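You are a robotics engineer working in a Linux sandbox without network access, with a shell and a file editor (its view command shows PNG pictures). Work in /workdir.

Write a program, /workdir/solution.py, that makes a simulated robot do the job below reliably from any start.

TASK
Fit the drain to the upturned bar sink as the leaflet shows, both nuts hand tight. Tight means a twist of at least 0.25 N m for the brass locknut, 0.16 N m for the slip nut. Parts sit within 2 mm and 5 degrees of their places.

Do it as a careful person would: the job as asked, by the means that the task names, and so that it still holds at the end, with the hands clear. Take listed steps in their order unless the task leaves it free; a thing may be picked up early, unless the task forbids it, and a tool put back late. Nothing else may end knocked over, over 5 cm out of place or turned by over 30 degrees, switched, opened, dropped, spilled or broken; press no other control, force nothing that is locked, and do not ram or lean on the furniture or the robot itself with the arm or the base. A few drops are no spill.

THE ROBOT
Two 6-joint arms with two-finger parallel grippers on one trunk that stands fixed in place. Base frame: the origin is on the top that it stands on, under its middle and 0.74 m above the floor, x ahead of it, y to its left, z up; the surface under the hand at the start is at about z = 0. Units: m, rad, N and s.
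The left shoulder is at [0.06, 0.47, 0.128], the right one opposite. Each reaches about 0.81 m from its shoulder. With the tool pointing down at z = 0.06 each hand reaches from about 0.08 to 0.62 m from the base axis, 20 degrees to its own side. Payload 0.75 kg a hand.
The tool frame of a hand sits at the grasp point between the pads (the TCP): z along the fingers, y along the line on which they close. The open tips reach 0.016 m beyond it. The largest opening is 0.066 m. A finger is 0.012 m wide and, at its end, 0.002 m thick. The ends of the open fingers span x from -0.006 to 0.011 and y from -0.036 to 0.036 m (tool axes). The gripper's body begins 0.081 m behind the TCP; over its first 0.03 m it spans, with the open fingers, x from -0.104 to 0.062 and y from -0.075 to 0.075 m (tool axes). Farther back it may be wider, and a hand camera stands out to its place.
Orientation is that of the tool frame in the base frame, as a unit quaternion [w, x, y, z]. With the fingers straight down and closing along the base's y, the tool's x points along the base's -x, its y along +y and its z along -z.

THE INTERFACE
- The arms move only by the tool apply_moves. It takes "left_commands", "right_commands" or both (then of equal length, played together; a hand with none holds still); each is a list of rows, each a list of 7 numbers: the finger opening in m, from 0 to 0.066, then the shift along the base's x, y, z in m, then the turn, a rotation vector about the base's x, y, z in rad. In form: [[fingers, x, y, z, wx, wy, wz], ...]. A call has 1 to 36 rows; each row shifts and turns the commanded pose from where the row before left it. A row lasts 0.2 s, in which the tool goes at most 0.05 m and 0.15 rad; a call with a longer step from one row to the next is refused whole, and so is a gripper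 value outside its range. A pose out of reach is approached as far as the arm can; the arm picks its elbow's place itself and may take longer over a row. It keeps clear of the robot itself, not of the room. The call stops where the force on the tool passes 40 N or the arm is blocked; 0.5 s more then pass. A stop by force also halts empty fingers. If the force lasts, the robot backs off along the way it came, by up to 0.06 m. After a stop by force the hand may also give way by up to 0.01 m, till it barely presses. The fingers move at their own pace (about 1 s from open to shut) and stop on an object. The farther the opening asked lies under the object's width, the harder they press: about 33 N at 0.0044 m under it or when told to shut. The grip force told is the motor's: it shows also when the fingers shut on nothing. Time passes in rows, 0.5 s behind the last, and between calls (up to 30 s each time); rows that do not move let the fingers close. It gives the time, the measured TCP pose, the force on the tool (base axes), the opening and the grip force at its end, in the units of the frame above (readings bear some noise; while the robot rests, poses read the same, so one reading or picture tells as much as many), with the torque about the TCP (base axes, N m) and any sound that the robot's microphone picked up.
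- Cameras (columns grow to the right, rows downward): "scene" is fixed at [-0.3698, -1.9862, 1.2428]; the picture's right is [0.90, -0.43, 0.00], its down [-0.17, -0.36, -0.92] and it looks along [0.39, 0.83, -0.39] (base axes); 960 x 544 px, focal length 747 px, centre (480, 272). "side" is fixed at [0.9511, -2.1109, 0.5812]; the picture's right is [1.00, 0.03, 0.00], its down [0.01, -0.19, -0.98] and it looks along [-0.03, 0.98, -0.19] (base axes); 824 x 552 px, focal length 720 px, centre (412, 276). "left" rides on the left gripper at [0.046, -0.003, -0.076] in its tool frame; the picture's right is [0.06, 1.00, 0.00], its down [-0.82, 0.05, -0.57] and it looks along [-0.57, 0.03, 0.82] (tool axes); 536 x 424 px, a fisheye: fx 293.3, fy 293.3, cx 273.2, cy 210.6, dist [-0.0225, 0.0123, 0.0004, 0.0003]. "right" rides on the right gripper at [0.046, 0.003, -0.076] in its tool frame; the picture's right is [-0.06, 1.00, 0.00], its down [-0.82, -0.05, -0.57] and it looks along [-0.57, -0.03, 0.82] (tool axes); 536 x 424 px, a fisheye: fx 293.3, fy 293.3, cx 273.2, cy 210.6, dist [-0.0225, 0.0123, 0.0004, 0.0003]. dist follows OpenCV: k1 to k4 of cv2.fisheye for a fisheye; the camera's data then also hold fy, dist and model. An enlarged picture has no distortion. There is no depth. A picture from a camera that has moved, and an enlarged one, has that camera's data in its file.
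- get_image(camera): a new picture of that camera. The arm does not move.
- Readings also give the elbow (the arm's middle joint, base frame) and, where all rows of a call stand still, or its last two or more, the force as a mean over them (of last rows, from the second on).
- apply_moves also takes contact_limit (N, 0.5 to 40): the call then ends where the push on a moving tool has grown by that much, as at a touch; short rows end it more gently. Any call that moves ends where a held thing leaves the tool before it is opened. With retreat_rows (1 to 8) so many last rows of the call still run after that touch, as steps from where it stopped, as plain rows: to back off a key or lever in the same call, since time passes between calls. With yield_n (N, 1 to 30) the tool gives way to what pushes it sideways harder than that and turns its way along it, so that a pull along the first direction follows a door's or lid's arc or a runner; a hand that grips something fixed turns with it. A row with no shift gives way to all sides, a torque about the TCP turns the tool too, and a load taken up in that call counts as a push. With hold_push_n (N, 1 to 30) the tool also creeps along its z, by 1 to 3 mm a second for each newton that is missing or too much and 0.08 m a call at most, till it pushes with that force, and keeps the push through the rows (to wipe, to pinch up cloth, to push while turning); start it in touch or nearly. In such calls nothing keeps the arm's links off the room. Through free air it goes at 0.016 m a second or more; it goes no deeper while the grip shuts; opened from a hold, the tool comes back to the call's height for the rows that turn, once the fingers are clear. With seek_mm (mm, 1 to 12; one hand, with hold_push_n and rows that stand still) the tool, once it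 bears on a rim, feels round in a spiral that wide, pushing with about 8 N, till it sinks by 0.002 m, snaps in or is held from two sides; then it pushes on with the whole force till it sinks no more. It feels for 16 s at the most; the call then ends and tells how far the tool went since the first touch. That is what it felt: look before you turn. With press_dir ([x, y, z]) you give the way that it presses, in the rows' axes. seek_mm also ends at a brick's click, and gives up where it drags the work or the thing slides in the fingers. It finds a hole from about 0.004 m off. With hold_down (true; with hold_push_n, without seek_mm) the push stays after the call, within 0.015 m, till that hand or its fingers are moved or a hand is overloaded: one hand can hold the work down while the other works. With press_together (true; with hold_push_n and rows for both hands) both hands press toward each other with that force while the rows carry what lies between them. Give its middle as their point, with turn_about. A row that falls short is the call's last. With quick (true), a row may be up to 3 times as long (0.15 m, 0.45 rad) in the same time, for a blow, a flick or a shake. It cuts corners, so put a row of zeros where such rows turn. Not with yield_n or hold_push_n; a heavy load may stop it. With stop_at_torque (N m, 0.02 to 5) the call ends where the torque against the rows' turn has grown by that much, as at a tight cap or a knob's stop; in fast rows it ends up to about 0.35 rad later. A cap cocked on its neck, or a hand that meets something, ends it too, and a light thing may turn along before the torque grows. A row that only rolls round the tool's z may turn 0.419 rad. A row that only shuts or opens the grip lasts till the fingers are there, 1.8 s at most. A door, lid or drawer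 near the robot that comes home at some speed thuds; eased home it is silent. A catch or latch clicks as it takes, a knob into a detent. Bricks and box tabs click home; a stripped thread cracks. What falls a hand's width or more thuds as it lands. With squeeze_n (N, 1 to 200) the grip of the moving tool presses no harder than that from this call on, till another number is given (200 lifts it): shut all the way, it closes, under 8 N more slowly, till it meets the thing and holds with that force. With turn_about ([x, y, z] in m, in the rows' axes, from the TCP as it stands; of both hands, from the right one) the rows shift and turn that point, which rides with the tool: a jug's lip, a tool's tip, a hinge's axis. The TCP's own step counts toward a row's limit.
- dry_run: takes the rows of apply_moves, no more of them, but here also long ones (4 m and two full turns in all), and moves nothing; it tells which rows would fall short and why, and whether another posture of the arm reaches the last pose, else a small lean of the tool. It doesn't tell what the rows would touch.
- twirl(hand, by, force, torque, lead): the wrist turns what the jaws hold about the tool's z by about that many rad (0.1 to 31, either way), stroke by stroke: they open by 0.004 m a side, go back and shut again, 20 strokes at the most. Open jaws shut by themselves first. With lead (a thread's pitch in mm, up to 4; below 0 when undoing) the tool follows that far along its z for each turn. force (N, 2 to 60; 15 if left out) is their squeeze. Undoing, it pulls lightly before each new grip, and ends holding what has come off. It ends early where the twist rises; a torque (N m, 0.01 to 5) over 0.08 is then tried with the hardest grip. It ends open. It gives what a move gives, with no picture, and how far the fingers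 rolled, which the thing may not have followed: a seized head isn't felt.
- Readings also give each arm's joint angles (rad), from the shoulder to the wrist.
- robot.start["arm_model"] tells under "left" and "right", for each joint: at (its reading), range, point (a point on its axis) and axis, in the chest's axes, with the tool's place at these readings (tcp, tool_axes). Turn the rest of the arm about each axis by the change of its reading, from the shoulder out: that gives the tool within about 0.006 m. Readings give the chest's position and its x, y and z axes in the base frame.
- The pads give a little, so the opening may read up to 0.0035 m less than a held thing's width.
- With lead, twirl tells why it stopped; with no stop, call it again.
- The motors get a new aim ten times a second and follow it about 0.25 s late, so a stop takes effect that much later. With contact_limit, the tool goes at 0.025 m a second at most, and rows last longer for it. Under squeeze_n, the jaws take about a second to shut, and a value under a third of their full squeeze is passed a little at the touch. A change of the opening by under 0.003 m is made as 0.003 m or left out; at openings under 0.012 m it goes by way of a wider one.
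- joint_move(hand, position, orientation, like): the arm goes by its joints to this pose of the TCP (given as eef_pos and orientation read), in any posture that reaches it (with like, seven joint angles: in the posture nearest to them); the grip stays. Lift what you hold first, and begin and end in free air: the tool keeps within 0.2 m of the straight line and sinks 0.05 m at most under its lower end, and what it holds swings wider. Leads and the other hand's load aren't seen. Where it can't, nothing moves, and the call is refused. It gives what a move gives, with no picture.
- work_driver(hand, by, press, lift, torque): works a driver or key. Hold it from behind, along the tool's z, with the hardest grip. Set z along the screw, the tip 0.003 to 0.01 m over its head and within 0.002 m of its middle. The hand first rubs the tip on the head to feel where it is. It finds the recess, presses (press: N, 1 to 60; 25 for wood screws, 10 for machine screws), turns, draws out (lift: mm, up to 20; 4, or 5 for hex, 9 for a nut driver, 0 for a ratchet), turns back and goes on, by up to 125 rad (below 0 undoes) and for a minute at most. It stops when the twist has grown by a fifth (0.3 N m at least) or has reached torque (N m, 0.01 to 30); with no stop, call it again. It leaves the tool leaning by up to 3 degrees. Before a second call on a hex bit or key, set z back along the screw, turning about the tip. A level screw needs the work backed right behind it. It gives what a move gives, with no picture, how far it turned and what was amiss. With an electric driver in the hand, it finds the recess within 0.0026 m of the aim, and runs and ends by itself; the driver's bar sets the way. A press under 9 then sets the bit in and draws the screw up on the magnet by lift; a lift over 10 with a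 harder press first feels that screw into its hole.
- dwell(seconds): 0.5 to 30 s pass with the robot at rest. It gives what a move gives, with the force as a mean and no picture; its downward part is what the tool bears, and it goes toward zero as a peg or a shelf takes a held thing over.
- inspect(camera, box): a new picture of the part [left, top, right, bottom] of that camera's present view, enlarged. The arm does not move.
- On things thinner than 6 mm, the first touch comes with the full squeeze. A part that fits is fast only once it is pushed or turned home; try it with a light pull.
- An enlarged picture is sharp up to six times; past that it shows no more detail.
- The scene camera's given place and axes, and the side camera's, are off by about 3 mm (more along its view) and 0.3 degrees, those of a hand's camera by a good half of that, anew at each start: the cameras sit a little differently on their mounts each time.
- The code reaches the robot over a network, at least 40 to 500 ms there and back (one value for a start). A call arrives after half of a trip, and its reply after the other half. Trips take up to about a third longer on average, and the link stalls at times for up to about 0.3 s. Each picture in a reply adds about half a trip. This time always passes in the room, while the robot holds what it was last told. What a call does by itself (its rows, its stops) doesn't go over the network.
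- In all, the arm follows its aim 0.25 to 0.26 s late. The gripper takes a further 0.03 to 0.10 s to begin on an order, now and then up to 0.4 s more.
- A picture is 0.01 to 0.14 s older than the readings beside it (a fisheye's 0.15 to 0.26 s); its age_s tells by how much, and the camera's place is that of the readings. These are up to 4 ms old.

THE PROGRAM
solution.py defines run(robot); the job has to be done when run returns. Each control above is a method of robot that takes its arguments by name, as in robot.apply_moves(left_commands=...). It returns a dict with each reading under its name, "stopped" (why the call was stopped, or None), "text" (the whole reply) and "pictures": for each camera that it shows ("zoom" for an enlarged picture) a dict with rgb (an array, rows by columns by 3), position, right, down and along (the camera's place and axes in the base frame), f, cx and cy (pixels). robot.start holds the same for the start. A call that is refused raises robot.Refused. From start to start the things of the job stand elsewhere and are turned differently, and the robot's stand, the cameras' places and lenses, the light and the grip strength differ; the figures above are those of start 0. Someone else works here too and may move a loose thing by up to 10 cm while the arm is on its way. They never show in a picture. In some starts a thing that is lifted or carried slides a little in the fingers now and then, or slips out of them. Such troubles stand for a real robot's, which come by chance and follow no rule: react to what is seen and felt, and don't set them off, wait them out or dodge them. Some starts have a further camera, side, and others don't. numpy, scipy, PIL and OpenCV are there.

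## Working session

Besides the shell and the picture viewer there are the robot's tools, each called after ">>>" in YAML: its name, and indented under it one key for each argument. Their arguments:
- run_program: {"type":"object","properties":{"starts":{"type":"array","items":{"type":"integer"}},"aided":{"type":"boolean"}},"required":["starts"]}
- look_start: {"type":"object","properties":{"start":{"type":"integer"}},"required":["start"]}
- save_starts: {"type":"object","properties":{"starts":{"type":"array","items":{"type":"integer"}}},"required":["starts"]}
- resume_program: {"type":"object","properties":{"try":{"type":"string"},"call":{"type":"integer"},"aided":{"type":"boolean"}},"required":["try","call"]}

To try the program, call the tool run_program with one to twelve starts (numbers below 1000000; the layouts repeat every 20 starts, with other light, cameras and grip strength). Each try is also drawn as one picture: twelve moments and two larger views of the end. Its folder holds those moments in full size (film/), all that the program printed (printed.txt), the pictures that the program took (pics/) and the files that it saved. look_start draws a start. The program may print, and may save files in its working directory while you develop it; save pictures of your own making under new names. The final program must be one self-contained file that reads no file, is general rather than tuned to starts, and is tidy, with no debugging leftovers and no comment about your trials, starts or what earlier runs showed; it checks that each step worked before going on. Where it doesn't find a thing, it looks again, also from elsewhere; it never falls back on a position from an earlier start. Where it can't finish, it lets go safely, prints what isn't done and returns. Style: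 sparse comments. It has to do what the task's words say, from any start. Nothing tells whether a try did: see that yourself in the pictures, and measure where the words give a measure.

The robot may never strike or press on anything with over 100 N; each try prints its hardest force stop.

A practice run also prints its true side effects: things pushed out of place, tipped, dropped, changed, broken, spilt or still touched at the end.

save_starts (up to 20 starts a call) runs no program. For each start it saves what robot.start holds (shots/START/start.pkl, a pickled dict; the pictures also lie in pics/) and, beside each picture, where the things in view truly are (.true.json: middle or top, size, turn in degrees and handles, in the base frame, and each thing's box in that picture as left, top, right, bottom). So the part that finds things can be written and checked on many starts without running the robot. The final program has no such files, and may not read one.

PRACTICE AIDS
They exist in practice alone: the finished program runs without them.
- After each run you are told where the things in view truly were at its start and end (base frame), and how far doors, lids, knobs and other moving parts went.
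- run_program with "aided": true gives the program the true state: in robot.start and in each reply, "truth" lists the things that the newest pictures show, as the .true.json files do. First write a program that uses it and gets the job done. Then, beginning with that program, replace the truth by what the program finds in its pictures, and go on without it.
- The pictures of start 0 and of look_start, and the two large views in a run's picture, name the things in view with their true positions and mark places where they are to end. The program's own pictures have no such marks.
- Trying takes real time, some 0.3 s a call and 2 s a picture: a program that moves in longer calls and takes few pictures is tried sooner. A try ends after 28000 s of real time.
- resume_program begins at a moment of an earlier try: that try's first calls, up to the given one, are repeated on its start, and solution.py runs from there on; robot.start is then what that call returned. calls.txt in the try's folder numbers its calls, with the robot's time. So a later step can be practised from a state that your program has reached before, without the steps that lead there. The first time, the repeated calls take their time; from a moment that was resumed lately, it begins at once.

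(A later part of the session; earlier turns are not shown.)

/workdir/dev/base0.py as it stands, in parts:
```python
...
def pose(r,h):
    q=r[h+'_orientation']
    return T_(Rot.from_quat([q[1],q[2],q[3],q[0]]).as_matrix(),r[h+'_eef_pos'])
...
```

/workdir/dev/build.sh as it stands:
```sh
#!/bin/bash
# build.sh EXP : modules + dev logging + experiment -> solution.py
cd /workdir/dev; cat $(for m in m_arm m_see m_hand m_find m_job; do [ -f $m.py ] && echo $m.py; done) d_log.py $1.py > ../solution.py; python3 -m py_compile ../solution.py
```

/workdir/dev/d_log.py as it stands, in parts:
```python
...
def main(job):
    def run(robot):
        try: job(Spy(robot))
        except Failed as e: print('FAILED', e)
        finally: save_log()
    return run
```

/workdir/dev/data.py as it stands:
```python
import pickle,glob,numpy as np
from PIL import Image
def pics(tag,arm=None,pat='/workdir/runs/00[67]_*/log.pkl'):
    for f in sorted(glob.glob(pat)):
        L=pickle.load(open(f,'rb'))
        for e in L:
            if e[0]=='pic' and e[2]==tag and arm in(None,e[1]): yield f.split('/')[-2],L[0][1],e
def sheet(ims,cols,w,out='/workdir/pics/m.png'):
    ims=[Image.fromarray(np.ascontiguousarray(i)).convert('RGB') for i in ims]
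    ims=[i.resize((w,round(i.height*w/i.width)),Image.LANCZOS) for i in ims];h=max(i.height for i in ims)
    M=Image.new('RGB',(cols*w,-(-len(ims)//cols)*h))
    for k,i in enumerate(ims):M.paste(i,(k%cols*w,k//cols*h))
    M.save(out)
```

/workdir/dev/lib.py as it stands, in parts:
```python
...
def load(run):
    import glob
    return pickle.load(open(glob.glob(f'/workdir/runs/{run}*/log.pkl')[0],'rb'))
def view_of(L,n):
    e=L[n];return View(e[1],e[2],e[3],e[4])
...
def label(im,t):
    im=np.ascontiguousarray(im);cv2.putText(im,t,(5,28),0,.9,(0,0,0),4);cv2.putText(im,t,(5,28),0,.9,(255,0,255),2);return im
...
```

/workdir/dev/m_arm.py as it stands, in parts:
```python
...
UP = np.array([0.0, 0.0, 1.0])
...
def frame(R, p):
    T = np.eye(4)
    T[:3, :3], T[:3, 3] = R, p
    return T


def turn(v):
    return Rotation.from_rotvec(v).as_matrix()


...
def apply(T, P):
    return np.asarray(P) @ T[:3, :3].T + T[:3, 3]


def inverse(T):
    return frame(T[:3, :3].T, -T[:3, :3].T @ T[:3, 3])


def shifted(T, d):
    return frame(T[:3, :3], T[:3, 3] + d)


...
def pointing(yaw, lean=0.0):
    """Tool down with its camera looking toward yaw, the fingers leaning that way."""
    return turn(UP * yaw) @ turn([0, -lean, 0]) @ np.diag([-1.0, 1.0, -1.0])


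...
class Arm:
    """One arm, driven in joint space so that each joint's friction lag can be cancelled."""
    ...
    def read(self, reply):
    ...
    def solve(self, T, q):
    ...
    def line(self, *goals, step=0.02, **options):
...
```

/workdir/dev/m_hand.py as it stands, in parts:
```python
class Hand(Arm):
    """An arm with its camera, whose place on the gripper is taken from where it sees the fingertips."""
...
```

View /workdir/pics/m.png

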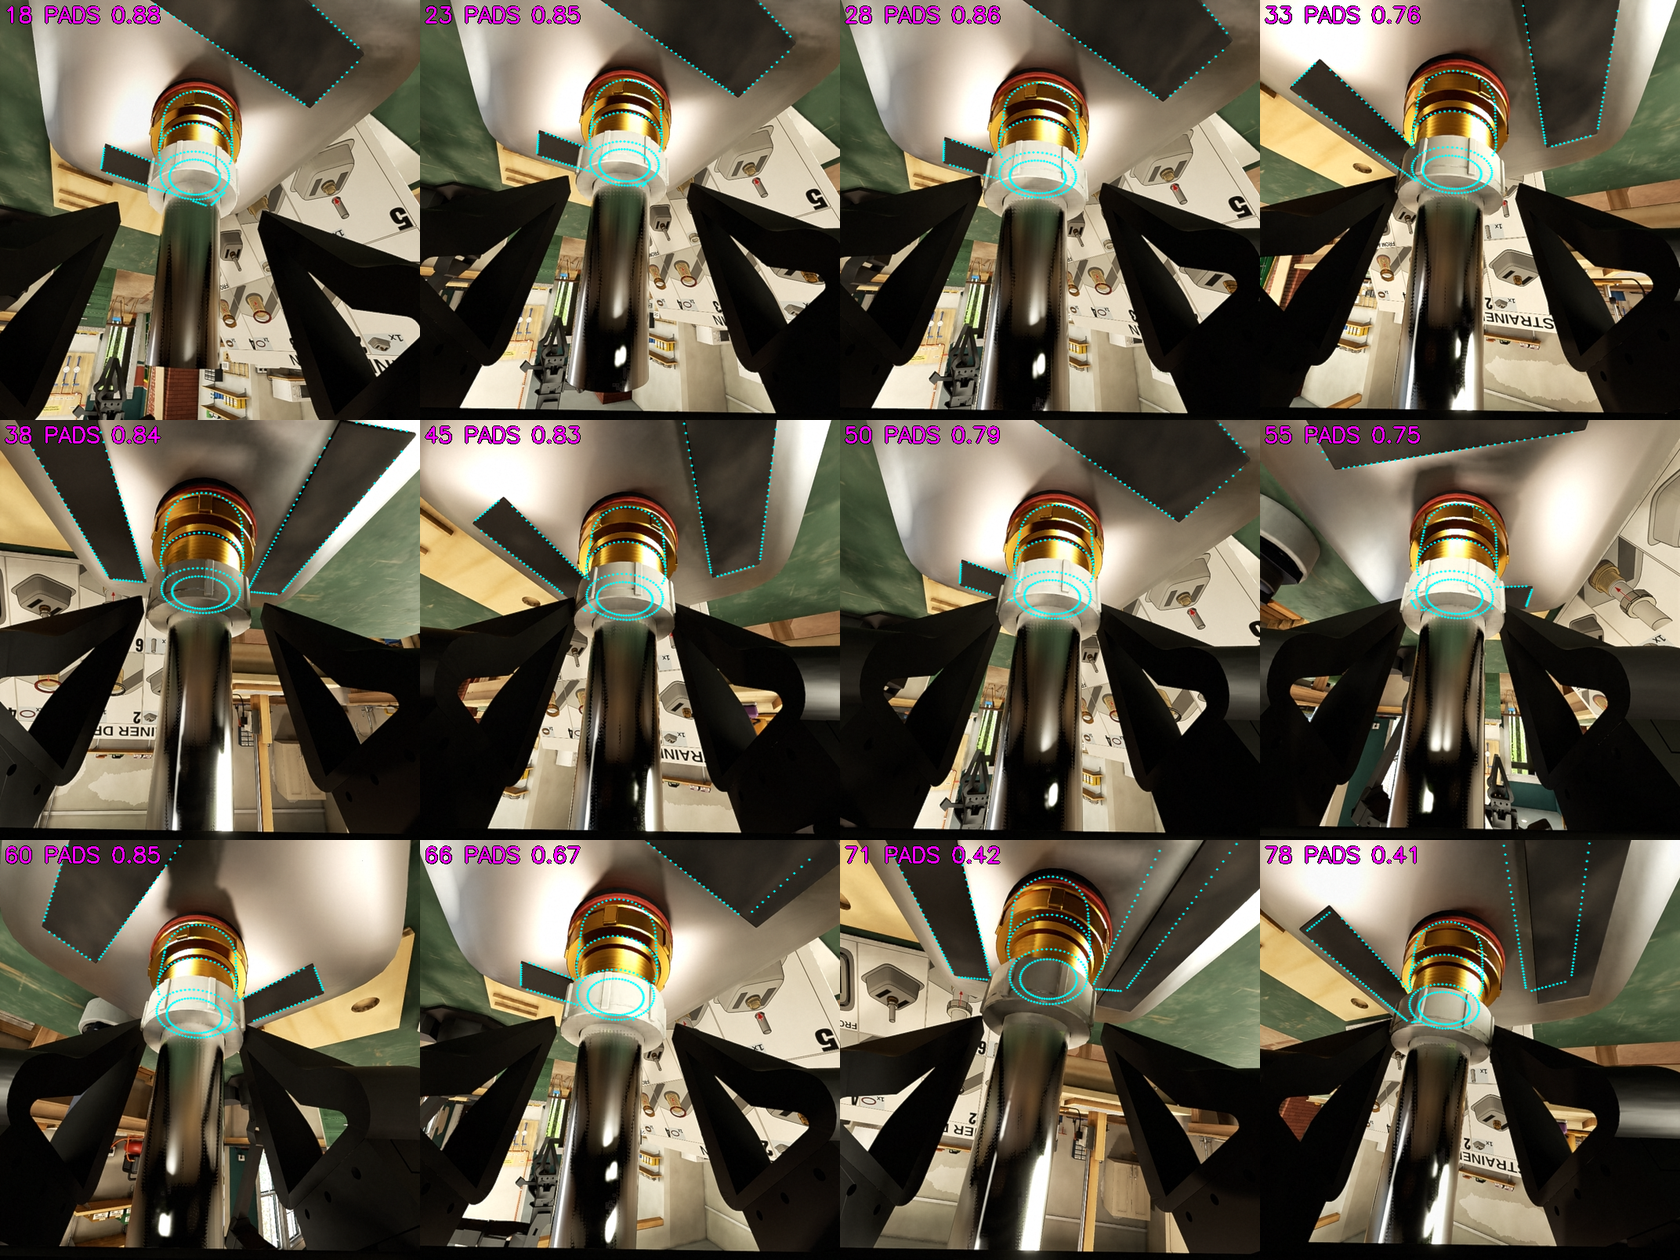

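```bash
cd /workdir/dev
cat > k1.py <<'EOF'
from lib import *
class Rb: pass
def arms(L):
    r=Rb(); r.start=L[0][1]; return {h:Arm(r,h) for h in('left','right')}
def samples(run,least=0.72):
    L=load(run);A=arms(L);out=[];last={}
    for i,e in enumerate(L):
        if e[0]=='call' and 'left_eef_pos' in e[3]:
            for h in A:
                q=A[h].q; A[h].read(e[3])
                d=A[h].q-q; last[h]=np.where(np.abs(d)>.002,np.sign(d),last.get(h,np.zeros(6)))
        if e[0]=='fit' and e[1][0]=='PADS' and e[6]>least and 'sink' in L[e[7]][5]:
            v=view_of(L,e[7]);t=L[e[7]][5]['sink']
            h=min(A,key=lambda h:np.linalg.norm(A[h].pose[:3,3]-v.tool[:3,3]));a=A[h]
            St=frame(turn(UP*np.radians(t['yaw']+90)),[*t['centre'][:2],.151])
            T=St@inverse(e[5])@a.pose
            q,ok=a.solve(T,a.q)
            out.append((i,h,a.q.copy(),q-a.q,last[h].copy(),a.width,a.grip,e[6],(T[:3,3]-a.pose[:3,3])))
    return out
if __name__=='__main__':
  for run in sys.argv[1:]:
    for i,h,q,d,l,w,g,s,dp in samples(run): print(run,i,h[0],q,np.round(d*1e3).astype(int),l.astype(int),round(g),np.round(dp*1e3,1))
EOF
python3 k1.py 022 029 030 028 020 | cut -c1-150
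```

```text
022 17 l [ 1.15  0.4   1.14  0.    1.61 -0.  ] [-12  -1  -2  15  22 142] [ 1  1 -1  1 -1 -1] 0 [0.8 4.7 0.9]
022 21 l [ 1.16  0.4   1.19 -0.01  1.52 -0.14] [-11  -1  -2  13  23 143] [ 1  1  1 -1 -1 -1] 0 [0.7 4.8 0.9]
022 25 l [ 1.16  0.4   1.23 -0.01  1.48 -0.15] [-12   1  -5  15  26 141] [ 1  1  1 -1 -1 -1] 0 [1.  4.8 1.3]
022 29 l [ 1.16  0.4   1.26 -0.01  1.46 -0.14] [-11   1  -5  14  25 141] [ 1  1  1 -1 -1  1] 0 [0.8 4.5 1.1]
022 33 l [ 1.16  0.4   1.28 -0.01  1.44 -0.14] [-12   1  -5  13  25 141] [ 1  1  1 -1 -1  1] 0 [1.1 4.7 1.2]
022 37 l [ 1.16  0.41  1.29 -0.01  1.42 -0.14] [-10   1  -7  12  27 143] [ 1  1  1 -1 -1 -1] 0 [0.8 4.4 1.5]
022 41 l [ 1.17  0.42  1.28 -0.02  1.44  2.89] [-12  -9   9   6  17 127] [ 1  1 -1 -1  1  1] 0 [1.9 6.9 1.5]
022 47 l [ 1.16  0.43  1.28 -0.01  1.45 -2.9 ] [-12  -8   8   8  20 140] [ 1  1 -1  1  1 -1] 0 [1.3 7.1 1.5]
022 51 l [ 1.17  0.44  1.28 -0.02  1.44  2.9 ] [-13 -10  13   7  14 125] [ 1  1  1 -1  1  1] 0 [2.  7.4 1. ]
022 57 l [ 1.17  0.44  1.29 -0.01  1.44 -2.9 ] [-12 -10  10   8  19 140] [ 1  1  1  1  1 -1] 0 [1.2 7.3 1.7]
022 61 l [ 1.17  0.44  1.29 -0.02  1.44  2.89] [-13 -10  12   6  15 125] [ 1  1  1 -1  1  1] 0 [2.  7.3 1.4]
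022 67 l [ 1.16  0.44  1.29 -0.01  1.43 -2.9 ] [-12  -8   9   8  19 140] [ 1  1  1  1  1 -1] 0 [1.4 7.1 1.5]
022 71 l [ 1.17  0.44  1.29 -0.02  1.44  2.89] [-13  -9  10   3  16 128] [ 1  1  1 -1  1  1] 0 [2.8 7.6 1.5]
022 77 l [ 1.17  0.43  1.3  -0.01  1.41 -1.03] [ -9  -3  -1  11  26 144] [ 1 -1  1  1 -1  1] 0 [0.1 5.4 1.6]
029 14 l [ 1.16  0.49  0.69 -0.01  1.97 -0.  ] [ -7   1  -5   8  29 146] [ 1  1 -1 -1  1 -1] 0 [-0.3  5.5  0.9]
029 18 l [ 1.16  0.45  0.88  0.    1.79 -0.15] [-11  -4   4  14  19 144] [ 1 -1  1  1 -1 -1] 0 [0.6 5.5 0.7]
029 23 l [ 1.16  0.41  1.04 -0.01  1.67 -0.15] [-12  -3   2  14  20 143] [ 1 -1  1 -1 -1 -1] 0 [0.7 5.3 0.7]
029 28 l [ 1.16  0.4   1.11 -0.02  1.61 -0.15] [-13   0  -2  15  23 142] [ 1 -1  1 -1 -1 -1] 0 [0.9 5.1 0.5]
029 33 l [ 1.16  0.4   1.16 -0.02  1.57 -0.14] [-15   6 -13  19  33 141] [ 1 -1  1 -1 -1  1] 0 [1.7 4.7 1.1]
029 38 l [ 1.17  0.39  1.18 -0.02  1.55 -0.14] [-16   6 -12  21  33 140] [ 1 -1  1 -1 -1  1] 0 [1.7 5.  0.9]
029 43 l [ 1.17  0.39  1.2  -0.02  1.53 -0.14] [-15   5 -11  20  32 140] [-1 -1  1  1 -1 -1] 0 [1.4 4.8 0.9]
029 48 l [ 1.17  0.39  1.2  -0.02  1.53 -0.14] [-15   4 -10  20  30 141] [-1 -1 -1 -1 -1 -1] 0 [1.1 4.8 0.9]
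029 53 l [ 1.17  0.39  1.2  -0.02  1.53 -0.14] [-16   5 -12  21  34 140] [-1  1 -1  1 -1 -1] 0 [1.5 5.  1.2]
029 58 l [ 1.17  0.39  1.2  -0.02  1.53 -0.14] [-15   5 -12  20  33 140] [-1  1 -1  1 -1 -1] 0 [1.4 4.8 1.1]
030 14 l [ 1.15 -0.12  1.77 -0.    0.94  0.  ] [ -3 -12  17  -1   0 151] [ 1 -1  1 -1 -1  1] 0 [-0.6  4.8 -1.8]
030 18 l [ 1.16 -0.03  1.79  0.02  0.81 -0.17] [ -4  -8  10   0   5 152] [ 1  1  1  1 -1 -1] 0 [-0.   4.  -0.9]
030 23 l [ 1.15  0.03  1.8   0.    0.75 -0.16] [ -4  -8   8  -1   7 154] [-1  1  1 -1 -1  1] 0 [ 0.2  4.  -0.4]
030 28 l [ 1.16  0.06  1.79 -0.01  0.72 -0.14] [ -5  -8   8   3   7 150] [ 1  1 -1 -1 -1  1] 0 [ 0.5  4.2 -0.4]
030 33 l [ 1.32  0.12  1.74 -0.54  0.88  0.88] [-16  -6   3  19   9 132] [ 1  1 -1 -1  1  1] 0 [ 4.4  5.7 -0.1]
030 38 l [ 1.41  0.31  1.47 -0.63  1.32  1.46] [-21  -9   1  20   9 129] [ 1  1 -1 -1  1  1] 0 [5.9 6.5 1.6]
030 45 l [ 1.31  0.14  1.68 -0.44  0.95  0.8 ] [-12  -4   2   7  15 148] [-1 -1  1  1 -1 -1] 10 [ 4.1  5.6 -0.3]
030 50 l [ 1.15  0.08  1.76  0.04  0.78 -0.2 ] [ -4 -12  15   1  -2 151] [-1 -1  1  1 -1 -1] 9 [-0.1  4.2 -0.2]
030 55 l [ 1.01  0.16  1.65  0.43  0.99 -1.08] [-17  -8  14  39  10 124] [-1  1 -1  1  1 -1] 10 [-0.7  4.   0.6]
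030 60 l [ 0.96  0.34  1.39  0.5   1.37 -1.64] [-16   0   0  27  32 138] [-1  1 -1  1  1 -1] 10 [-0.6  5.   2.7]
030 93 l [ 0.92  0.3   1.49  0.57  1.3  -1.74] [-12   1  -4  18  31 148] [-1  1 -1  1  1 -1] 9 [-0.9  3.6  2.7]
030 116 l [ 1.12  0.03  1.86  0.12  0.67 -0.28] [  1  -6   2 -12  15 163] [-1 -1  1  1 -1 -1] 10 [-0.6  3.5  0. ]
030 121 l [ 0.98  0.14  1.69  0.45  0.99 -1.12] [ -2 -14  17  11   2 143] [-1  1 -1  1  1 -1] 10 [-3.2  3.6  1. ]
030 126 l [ 0.93  0.33  1.42  0.51  1.38 -1.67] [-15   3  -7  22  40 132] [-1  1 -1  1  1 -1] 11 [-0.9  4.8  2.9]
020 48 r [ 1.16  0.61  0.8   0.    1.58 -0.05] [  8   2   3 -15 -10   2] [ 1  1 -1 -1  1  1] 12 [-0.9  2.2 -1.7]
020 53 r [ 1.15  0.62  0.8   0.02  1.58 -0.05] [ 12  -9  21 -22 -25   9] [-1  1  1  1  1 -1] 12 [-1.4  1.9 -1.4]
020 58 r [ 1.15  0.62  0.83  0.02  1.56 -0.06] [ 14  -6  15 -25 -21  10] [-1  1  1  1 -1 -1] 12 [-1.8  2.3 -1.4]
020 63 r [ 1.15  0.62  0.86  0.03  1.54 -0.06] [ 11  -5   9 -20 -14   8] [-1  1  1  1 -1 -1] 12 [-1.5  1.7 -0.2]
020 101 r [ 1.2   0.62  0.83  0.02  1.56 -0.02] [ 12 -14  29 -23 -30   7] [-1  1 -1  1  1 -1] 10 [-1.8  1.4 -0.9]
020 106 r [ 1.2   0.63  0.8   0.02  1.59 -0.02] [ 12  -4  16 -22 -22   7] [-1  1 -1  1  1 -1] 10 [-1.2  2.3 -2.5]
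020 111 r [ 1.2   0.61  0.86  0.01  1.55 -0.02] [ 11  -3  13 -19 -18   8] [ 1 -1  1 -1 -1  1] 10 [-1.4  1.8 -2.1]
020 116 r [ 1.2   0.6   0.89  0.01  1.52 -0.01] [ 12  -3  12 -23 -19   7] [ 1 -1  1 -1 -1  1] 9 [-1.2  2.2 -1.7]
020 121 r [ 1.2   0.59  0.92  0.02  1.5  -0.01] [ 12  -3  13 -22 -19   8] [-1 -1  1  1 -1 -1] 10 [-1.4  1.8 -2. ]
020 126 r [ 1.2   0.59  0.95  0.02  1.46 -0.02] [ 12  -2  10 -22 -16   8] [-1 -1  1 -1 -1 -1] 10 [-1.6  2.  -1.9]
020 131 r [ 1.2   0.59  0.95  0.01  1.46 -0.02] [ 10  -4   9 -21 -18   7] [-1 -1  1 -1 -1 -1] 10 [-0.8  2.  -0.7]
020 170 r [ 1.2   0.6   0.8   0.01  1.6  -0.01] [ 13  -8  20 -24 -23   9] [ 1  1 -1  1  1 -1] 9 [-1.9  1.8 -1.7]
020 175 r [ 1.2   0.63  0.77  0.02  1.62 -0.01] [ 12  -7  20 -22 -23   7] [ 1  1 -1  1  1 -1] 9 [-1.5  1.8 -2.2]
020 180 r [ 1.2   0.63  0.81  0.02  1.59 -0.01] [ 12  -5  17 -23 -21   7] [ 1  1  1  1 -1 -1] 9 [-1.5  1.9 -1.9]
020 185 r [ 1.2   0.62  0.83  0.02  1.57 -0.01] [ 13   2   1 -23 -11   8] [ 1 -1  1  1 -1 -1] 10 [-1.4  2.7 -1.5]
020 190 r [ 1.2   0.6   0.88  0.02  1.53 -0.02] [ 12  -2  10 -22 -18   8] [ 1 -1  1  1 -1 -1] 9 [-1.6  2.3 -1.9]
020 195 r [ 1.2   0.6   0.91  0.03  1.5  -0.02] [ 11  -5  11 -22 -18   7] [ 1 -1  1  1 -1 -1] 9 [-1.1  1.8 -0.6]
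020 200 r [ 1.2   0.6   0.92  0.02  1.49 -0.02] [ 11  -3  13 -22 -19   8] [ 1 -1  1 -1 -1 -1] 9 [-1.2  1.8 -2.2]
020 205 r [ 1.2   0.59  0.95  0.02  1.46 -0.02] [ 10   1   5 -21 -12   7] [ 1 -1  1 -1 -1 -1] 10 [-0.8  2.  -1.9]
```

```bash
cd /workdir/dev
cat > lay.py <<'EOF'
import json,glob,numpy as np
SINK={0:(.352,.04),1:(.202,.09),2:(.202,.09),4:(.252,.04),5:(.202,.14),8:(.252,.09),11:(.252,.09),10:(.352,.09),17:(.352,.09),13:(.352,.14),14:(.352,.14)}
for k in (3,6,7,12,18,19): SINK[k]=(.302,.14)
for k in (9,15,16): SINK[k]=(.252,.14)
def layout(k):
    T={}
    for f in glob.glob(f'/workdir/shots/{k}/pics/*.true.json'):
        for t in json.load(open(f))['things']: T[t['name'].split()[-1]]=t
    return T
EOF
cat > k2.py <<'EOF'
from lib import *
from lay import *
sh={'R':np.array([.06,-.47,.128]),'L':np.array([.06,.47,.128])}
def lean(h,p):
    b=np.arctan2(p[1]-sh[h][1],p[0]-sh[h][0])
    return next((int(l) for l in range(0,90) if np.linalg.norm(p-0.2*pointing(b,np.radians(l))[:,2]-sh[h])<0.578),99)
for k in sorted(range(20),key=lambda k:SINK[k][::-1]):
    T=layout(k);s=np.array([*SINK[k],.151]);o=f'{k:2d} {SINK[k]} '
    for n,dz,up in(('gasket',.012,.035),('washer',.012,.035),('locknut',.006,.04),('tailpiece',-.04,.085),('nut',0,.125)):
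        if n not in T: o+=n[:4]+' ?  ';continue
        p=np.array(T[n]['centre']);p[2]=T[n]['foot_top_z'][1]+dz+.02
        o+=f"{n[:4]} R{lean('R',s+UP*up):2d} L{lean('L',p):2d} | "
    print(o,T['board']['centre'][:2],T['board']['yaw'])
EOF
python3 k2.py
```

```text
 4 (0.252, 0.04) gask R 8 L21 | wash R 8 L51 | lock R 9 L37 | tail R15 L56 | nut R22 L99 |  [0.254, -0.207] -92.0
 0 (0.352, 0.04) gask R20 L37 | wash R20 L99 | lock R20 L41 | tail R26 L99 | nut R32 L99 |  [0.37, -0.227] -87.0Traceback (most recent call last):
  File "/workdir/dev/k2.py", line 13, in <module>
    print(o,T['board']['centre'][:2],T['board']['yaw'])
            ~^^^^^^^^^
KeyError: 'board'
```

```bash
cd /workdir/dev; sed -i "s/print(o,T\['board'\]\['centre'\]\[:2\],T\['board'\]\['yaw'\])/print(o,*([T['board']['centre'][:2],T['board']['yaw']] if 'board' in T else []))/" k2.py; python3 k2.py
```

```text
 4 (0.252, 0.04) gask R 8 L21 | wash R 8 L51 | lock R 9 L37 | tail R15 L56 | nut R22 L99 |  [0.254, -0.207] -92.0
 0 (0.352, 0.04) gask R20 L37 | wash R20 L99 | lock R20 L41 | tail R26 L99 | nut R32 L99 |  [0.37, -0.227] -87.0
 1 (0.202, 0.09) gask R17 L 7 | wash R17 L35 | lock R18 L14 | tail R24 L34 | nut R30 L46 | 
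 2 (0.202, 0.09) gask R17 L12 | wash R17 L40 | lock R18 L18 | tail R24 L36 | nut R30 L59 |  [0.203, -0.176] -87.0
 8 (0.252, 0.09) gask R21 L 9 | wash R21 L36 | lock R21 L99 | tail R27 L42 | nut R33 L23 |  [0.251, -0.165] -92.0
11 (0.252, 0.09) gask R21 L11 | wash R21 L39 | lock R21 L11 | tail R27 L42 | nut R33 L69 |  [0.252, -0.17] -90.0
10 (0.352, 0.09) gask R31 L19 | wash R31 L47 | lock R32 L30 | tail R37 L59 | nut R43 L99 |  [0.352, -0.17] -90.0
17 (0.352, 0.09) gask R31 L19 | wash R31 L47 | lock R32 L19 | tail R37 L59 | nut R43 L99 |  [0.352, -0.17] -90.0
 5 (0.202, 0.14) gask R30 L 1 | wash R30 L28 | lock R30 L 0 | tail R36 L25 | nut R42 L58 |  [0.213, -0.132] -85.0
 9 (0.252, 0.14) gask R33 L 0 | wash R33 L27 | lock R34 L 0 | tail R39 L31 | nut R45 L41 |  [0.267, -0.125] -88.0
15 (0.252, 0.14) gask R33 L 0 | wash R33 L23 | lock R34 L10 | tail R39 L24 | nut R45 L52 |  [0.231, -0.117] -87.0
16 (0.252, 0.14) gask R33 L 0 | wash R33 L22 | lock R34 L55 | tail R39 L24 | nut R45 L 0 |  [0.248, -0.109] -87.0
 3 (0.302, 0.14) gask R38 L 8 | wash R38 L36 | lock R38 L11 | tail R44 L31 | nut R49 L52 |  [0.285, -0.135] -78.0
 6 (0.302, 0.14) gask R38 L 1 | wash R38 L27 | lock R38 L 5 | tail R44 L35 | nut R49 L43 |  [0.302, -0.12] -90.0
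 7 (0.302, 0.14) gask R38 L 0 | wash R38 L26 | lock R38 L 7 | tail R44 L31 | nut R49 L60 |  [0.298, -0.111] -86.0
12 (0.302, 0.14) gask R38 L 0 | wash R38 L22 | lock R38 L 8 | tail R44 L34 | nut R49 L48 |  [0.288, -0.114] -96.0
18 (0.302, 0.14) gask R38 L 0 | wash R38 L22 | lock R38 L 7 | tail R44 L32 | nut R49 L18 |  [0.294, -0.108] -92.0
19 (0.302, 0.14) gask R38 L 0 | wash R38 L23 | lock R38 L58 | tail R44 L33 | nut R49 L19 |  [0.287, -0.116] -94.0
13 (0.352, 0.14) gask R43 L 5 | wash R43 L32 | lock R44 L15 | tail R49 L40 | nut R55 L57 |  [0.348, -0.116] -86.0
14 (0.352, 0.14) gask R43 L 5 | wash R43 L31 | lock R44 L13 | tail R49 L43 | nut R55 L99 |  [0.352, -0.12] -90.0
```

```bash
cd /workdir/dev; cat > e18.py <<'EOF'

def job(robot):
    L = Hand(robot, 'left'); p = np.array([0.45, 0.42, 0.08])
    for lean in (0, 35, 45, 52, 60, 70):
        L.line(frame(pointing(-0.1, np.radians(lean)), p)); L.line(shifted(L.pose, UP * -0.025))
        for k in range(45):
            L.line(shifted(L.pose, UP * -0.002))
            if L.force[2] > 11: break
        tip = apply(L.pose, [0.0083, 0, 0.016])[2]
        print(lean, k, 'tcp', L.pose[:3, 3] * 1e3, 'tip', round(tip * 1e3, 1), L.force, L.reply['left_wrist_torque'], np.degrees(np.arccos(-L.pose[2, 2])))
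        L.line(shifted(L.pose, UP * 0.04))
run = main(job)
EOF
./build.sh e18
```

```text
(no output)
```

>>> run_program:
  starts: [4]
  aided: true

```text
start 4: the program ran to its end; ended at 77 s after 78 calls; force stops 1, the hardest at 51 N; side effects: none; picture: runs/031_start4/film.png
truly, at the start (base frame, m): drain gasket middle [0.172, -0.156, 0.023], turned -92.0 degrees; friction washer middle [0.169, -0.252, 0.022], turned -92.0 degrees; flanged tailpiece middle [0.344, -0.21, 0.058], turned -92.0 degrees; brass locknut middle [0.25, -0.193, 0.019], turned -102.0 degrees; slip nut middle [0.325, -0.282, 0.022], turned -61.0 degrees; drain parts board middle [0.254, -0.207, 0.01], turned -92.0 degrees; sink drain leaflet middle [0.505, -0.14, 0.133], turned -91.0 degrees
truly, at the end (base frame, m): drain gasket middle [0.172, -0.156, 0.023], turned -92.0 degrees; friction washer middle [0.169, -0.252, 0.022], turned -92.0 degrees; flanged tailpiece middle [0.344, -0.21, 0.058], turned -92.0 degrees; brass locknut middle [0.25, -0.193, 0.019], turned -102.0 degrees; slip nut middle [0.325, -0.282, 0.022], turned -61.0 degrees; screen panel middle [0.76, 0.27, 0.149], turned -90.0 degrees; drain parts board middle [0.254, -0.207, 0.01], turned -92.0 degrees; sink drain leaflet middle [0.505, -0.14, 0.133], turned -91.0 degrees; upturned bar sink middle [0.252, 0.04, 0.076], turned -90.0 degrees
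0 17 tcp [446.3 420.1  15.9] tip 0.0 [ 3.2 -0.2 15.1] [0.44, 0.3, 0.13] 0.4301327583953531
35 18 tcp [452.  418.6  24.4] tip 6.5 [-4.8 -4.2 11.5] [0.49, 0.38, 0.38] 36.006075567621366
45 8 tcp [430.8 417.4  24.6] tip 6.8 [-5.3 -4.2 12.7] [0.28, -0.06, 0.08] 36.47153104485614
52 0 tcp [412.6 421.   23.7] tip 5.8 [ 4.8  1.7 20.4] [0.53, -0.32, -0.24] 35.18702865206764
60 0 tcp [380.3 420.   22.1] tip 4.1 [-13.9   1.4  28.9] [1.13, 0.63, 0.67] 28.968938240167624
70 11 tcp [451.5 419.9  30.2] tip 16.9 [-6.9  1.5 13.4] [0.08, 1.22, -0.07] 69.54457926097638
```

```bash
cd /workdir/dev; python3 - <<'EOF'
from lib import *
from k1 import arms
L=load('031');A=arms(L);print(A['left'].limits, A['left'].points, A['left'].axes, A['left'].zero)
n=0
for i,e in enumerate(L):
    if e[0]=='call' and e[1]=='apply_moves':
        r=e[3];x=[l for l in r['text'].split('\n') if not l.startswith(('left','right','chest','time','truth'))]
        if len(e[2]['left_commands'])>1 or x: print(i,len(e[2]['left_commands']),np.array(r['left_eef_pos'])*1e3,r['left_joint angles'],r['left_force'],str(x)[:250])
EOF
```

```text
[[-3.05  3.05]
 [-1.82  1.22]
 [ 0.03  3.11]
 [-3.05  3.05]
 [-1.83  2.2 ]
 [-3.05  3.05]] [[0.06 0.47 0.08]
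 [0.06 0.47 0.13]
 [0.02 0.47 0.43]
 [0.21 0.47 0.49]
 [0.3  0.47 0.53]
 [0.3  0.47 0.42]] [[ 0.    0.   -1.  ]
 [ 0.    1.    0.  ]
 [ 0.    1.    0.  ]
 [-0.95  0.   -0.32]
 [ 0.    1.    0.  ]
 [ 0.01 -0.    1.  ]] [ 0.   -0.34  1.58 -0.    1.9  -0.  ]
3 15 [444.1 422.2  73.3] [0.124, 0.218, 0.0, 1.82, 0.0, 1.124, 0.028] [-8.3, 0.6, -0.6] []
4 2 [447.3 421.   49.5] [0.126, 0.258, 0.0, 1.848, 0.0, 1.044, 0.024] [1.7, 0.1, 3.5] []
23 3 [444.4 420.1  49.9] [0.129, 0.26, 0.0, 1.845, -0.002, 1.061, 0.031] [-0.3, -0.6, -5.9] []
24 7 [451.8 419.2  85.5] [0.14, -0.059, 0.0, 2.288, -0.075, 0.291, 0.103] [8.4, -0.9, -2.1] []
25 2 [451.9 418.6  60.2] [0.143, 0.002, 0.0, 2.325, -0.127, 0.194, 0.157] [0.9, -0.1, 3.6] []
45 3 [450.  418.9  60. ] [0.143, -0.002, 0.0, 2.327, -0.134, 0.201, 0.164] [-0.5, 0.5, -7.0] []
46 2 [452.  420.2  80.5] [0.14, -0.066, 0.0, 2.396, -0.51, 0.052, 0.543] [8.6, -1.8, -2.9] []
47 2 [444.4 412.7  48. ] [0.141, 0.012, 0.0, 2.429, -0.56, -0.024, 0.59] [0.1, -2.0, 2.3] []
57 3 [452.  385.3  83.3] [0.155, -0.054, 0.0, 2.419, -1.133, -0.129, 1.169] [0.5, 1.4, -1.4] []
58 2 [434.8 420.9  62.1] [0.136, -0.061, 0.0, 2.485, 0.164, -0.058, -0.148] [6.9, -0.1, -4.8] []
59 2 [412.6 421.2  23.7] [0.136, 0.007, 0.0, 2.498, 0.18, 0.021, -0.192] [1.4, 0.4, 17.0] []
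61 4 [450.7 418.6  87.4] [0.138, -0.087, 0.0, 2.463, 0.147, -0.108, -0.115] [1.7, -1.9, -4.2] []
62 5 [381.2 419.7  21.7] [0.154, -0.061, 0.0, 2.531, 0.017, 0.164, -0.089] [25.2, -3.6, 25.2] []
63 2 [380.1 419.9  22.2] [0.152, -0.063, 0.0, 2.527, 0.023, 0.178, -0.11] [-6.1, 1.1, 11.4] ['stops so far: 1, the hardest at 51 N', 'stopped in row 2 (left hand): the force on the tool passed its limit at 51 N (the readings are from after the stop); the commanded pose is now the measured one']
64 1 [380.3 420.   22.1] [0.154, -0.063, 0.0, 2.531, 0.016, 0.168, -0.093] [-13.9, 1.4, 28.9] ['stops so far: 1, the hardest at 51 N']
65 3 [378.6 418.6  56.2] [0.157, -0.176, 0.0, 2.487, 0.016, 0.333, -0.098] [0.9, 1.0, -7.0] ['stops so far: 1, the hardest at 51 N']
66 8 [452.6 420.5  77.7] [0.152, 0.091, 0.0, 2.632, 0.075, -0.794, -0.038] [0.8, 0.6, 4.1] ['stops so far: 1, the hardest at 51 N']
67 2 [453.6 420.6  54.1] [0.155, 0.204, 0.0, 2.632, 0.075, -0.913, -0.028] [0.5, 0.8, 5.3] ['stops so far: 1, the hardest at 51 N']
68 1 [453.2 420.5  51.5] [0.155, 0.218, 0.0, 2.632, 0.075, -0.925, -0.028] [1.5, 0.2, 5.4] ['stops so far: 1, the hardest at 51 N']
69 1 [452.7 420.3  48.7] [0.155, 0.229, 0.0, 2.632, 0.072, -0.932, -0.026] [-0.6, 0.4, 5.1] ['stops so far: 1, the hardest at 51 N']
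70 1 [452.8 420.3  47.2] [0.155, 0.236, 0.0, 2.634, 0.072, -0.941, -0.026] [0.2, 0.6, 5.3] ['stops so far: 1, the hardest at 51 N']
71 1 [452.2 420.3  44.3] [0.155, 0.248, 0.0, 2.634, 0.07, -0.949, -0.024] [-1.1, -0.2, 5.6] ['stops so far: 1, the hardest at 51 N']
72 1 [451.9 420.1  42.4] [0.155, 0.257, 0.0, 2.634, 0.07, -0.958, -0.023] [-0.9, 0.0, 5.7] ['stops so far: 1, the hardest at 51 N']
73 1 [452.2 420.3  40.9] [0.155, 0.264, 0.0, 2.634, 0.07, -0.967, -0.023] [-0.8, 0.2, 6.6] ['stops so far: 1, the hardest at 51 N']
74 1 [452.  420.3  38.4] [0.155, 0.276, 0.0, 2.634, 0.068, -0.979, -0.021] [-0.6, 0.2, 5.9] ['stops so far: 1, the hardest at 51 N']
75 1 [451.6 420.5  35.6] [0.155, 0.286, 0.0, 2.632, 0.068, -0.988, -0.021] [-1.5, 1.3, 5.4] ['stops so far: 1, the hardest at 51 N']
76 1 [451.4 420.1  34. ] [0.157, 0.295, 0.0, 2.632, 0.07, -0.997, -0.021] [-0.7, 1.6, 5.3] ['stops so far: 1, the hardest at 51 N']
77 1 [451.2 420.   31.5] [0.157, 0.305, 0.0, 2.632, 0.068, -1.004, -0.021] [-2.6, 0.7, 6.2] ['stops so far: 1, the hardest at 51 N']
78 1 [451.1 420.   29.7] [0.157, 0.314, 0.0, 2.632, 0.068, -1.012, -0.019] [-3.0, 1.1, 5.9] ['stops so far: 1, the hardest at 51 N']
79 1 [451.5 419.9  30.2] [0.157, 0.318, 0.0, 2.632, 0.068, -1.021, -0.017] [-6.9, 1.5, 13.4] ['stops so far: 1, the hardest at 51 N']
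80 3 [452.9 419.8  69.5] [0.157, 0.133, 0.0, 2.634, 0.077, -0.843, -0.033] [5.1, -1.4, -8.5] ['stops so far: 1, the hardest at 51 N']
```

```bash
cd /workdir/dev
python3 - <<'EOF'
from lib import *
ims=[]
for name,S,e in pics('over'):
    ims.append(label(e[3]['rgb'].copy(),name[4:]+e[1][0])); print(name,e[1],np.round(e[5][:3,3],2), end='; ')
sheet(ims[:20],5,380)
EOF
```

```text
006_start0 left [0.25 0.17 0.29]; 006_start0 right [ 0.22 -0.2   0.24]; 006_start5 left [0.25 0.17 0.29]; 006_start5 right [ 0.22 -0.2   0.24]; 007_start1 left [0.25 0.17 0.29]; 007_start1 right [ 0.22 -0.2   0.24]; 007_start12 left [0.25 0.17 0.29]; 007_start12 right [ 0.22 -0.2   0.24]; 007_start14 left [0.25 0.17 0.29]; 007_start14 right [ 0.22 -0.2   0.24]; 007_start17 left [0.25 0.17 0.29]; 007_start17 right [ 0.22 -0.2   0.24]; 007_start19 left [0.25 0.17 0.29]; 007_start19 right [ 0.22 -0.2   0.24]; 007_start23 left [0.25 0.17 0.29]; 007_start23 right [ 0.22 -0.2   0.24]; 007_start7 left [0.25 0.17 0.29]; 007_start7 right [ 0.22 -0.2   0.24]; 007_start8 left [0.25 0.17 0.29]; 007_start8 right [ 0.22 -0.2   0.24]; 
```

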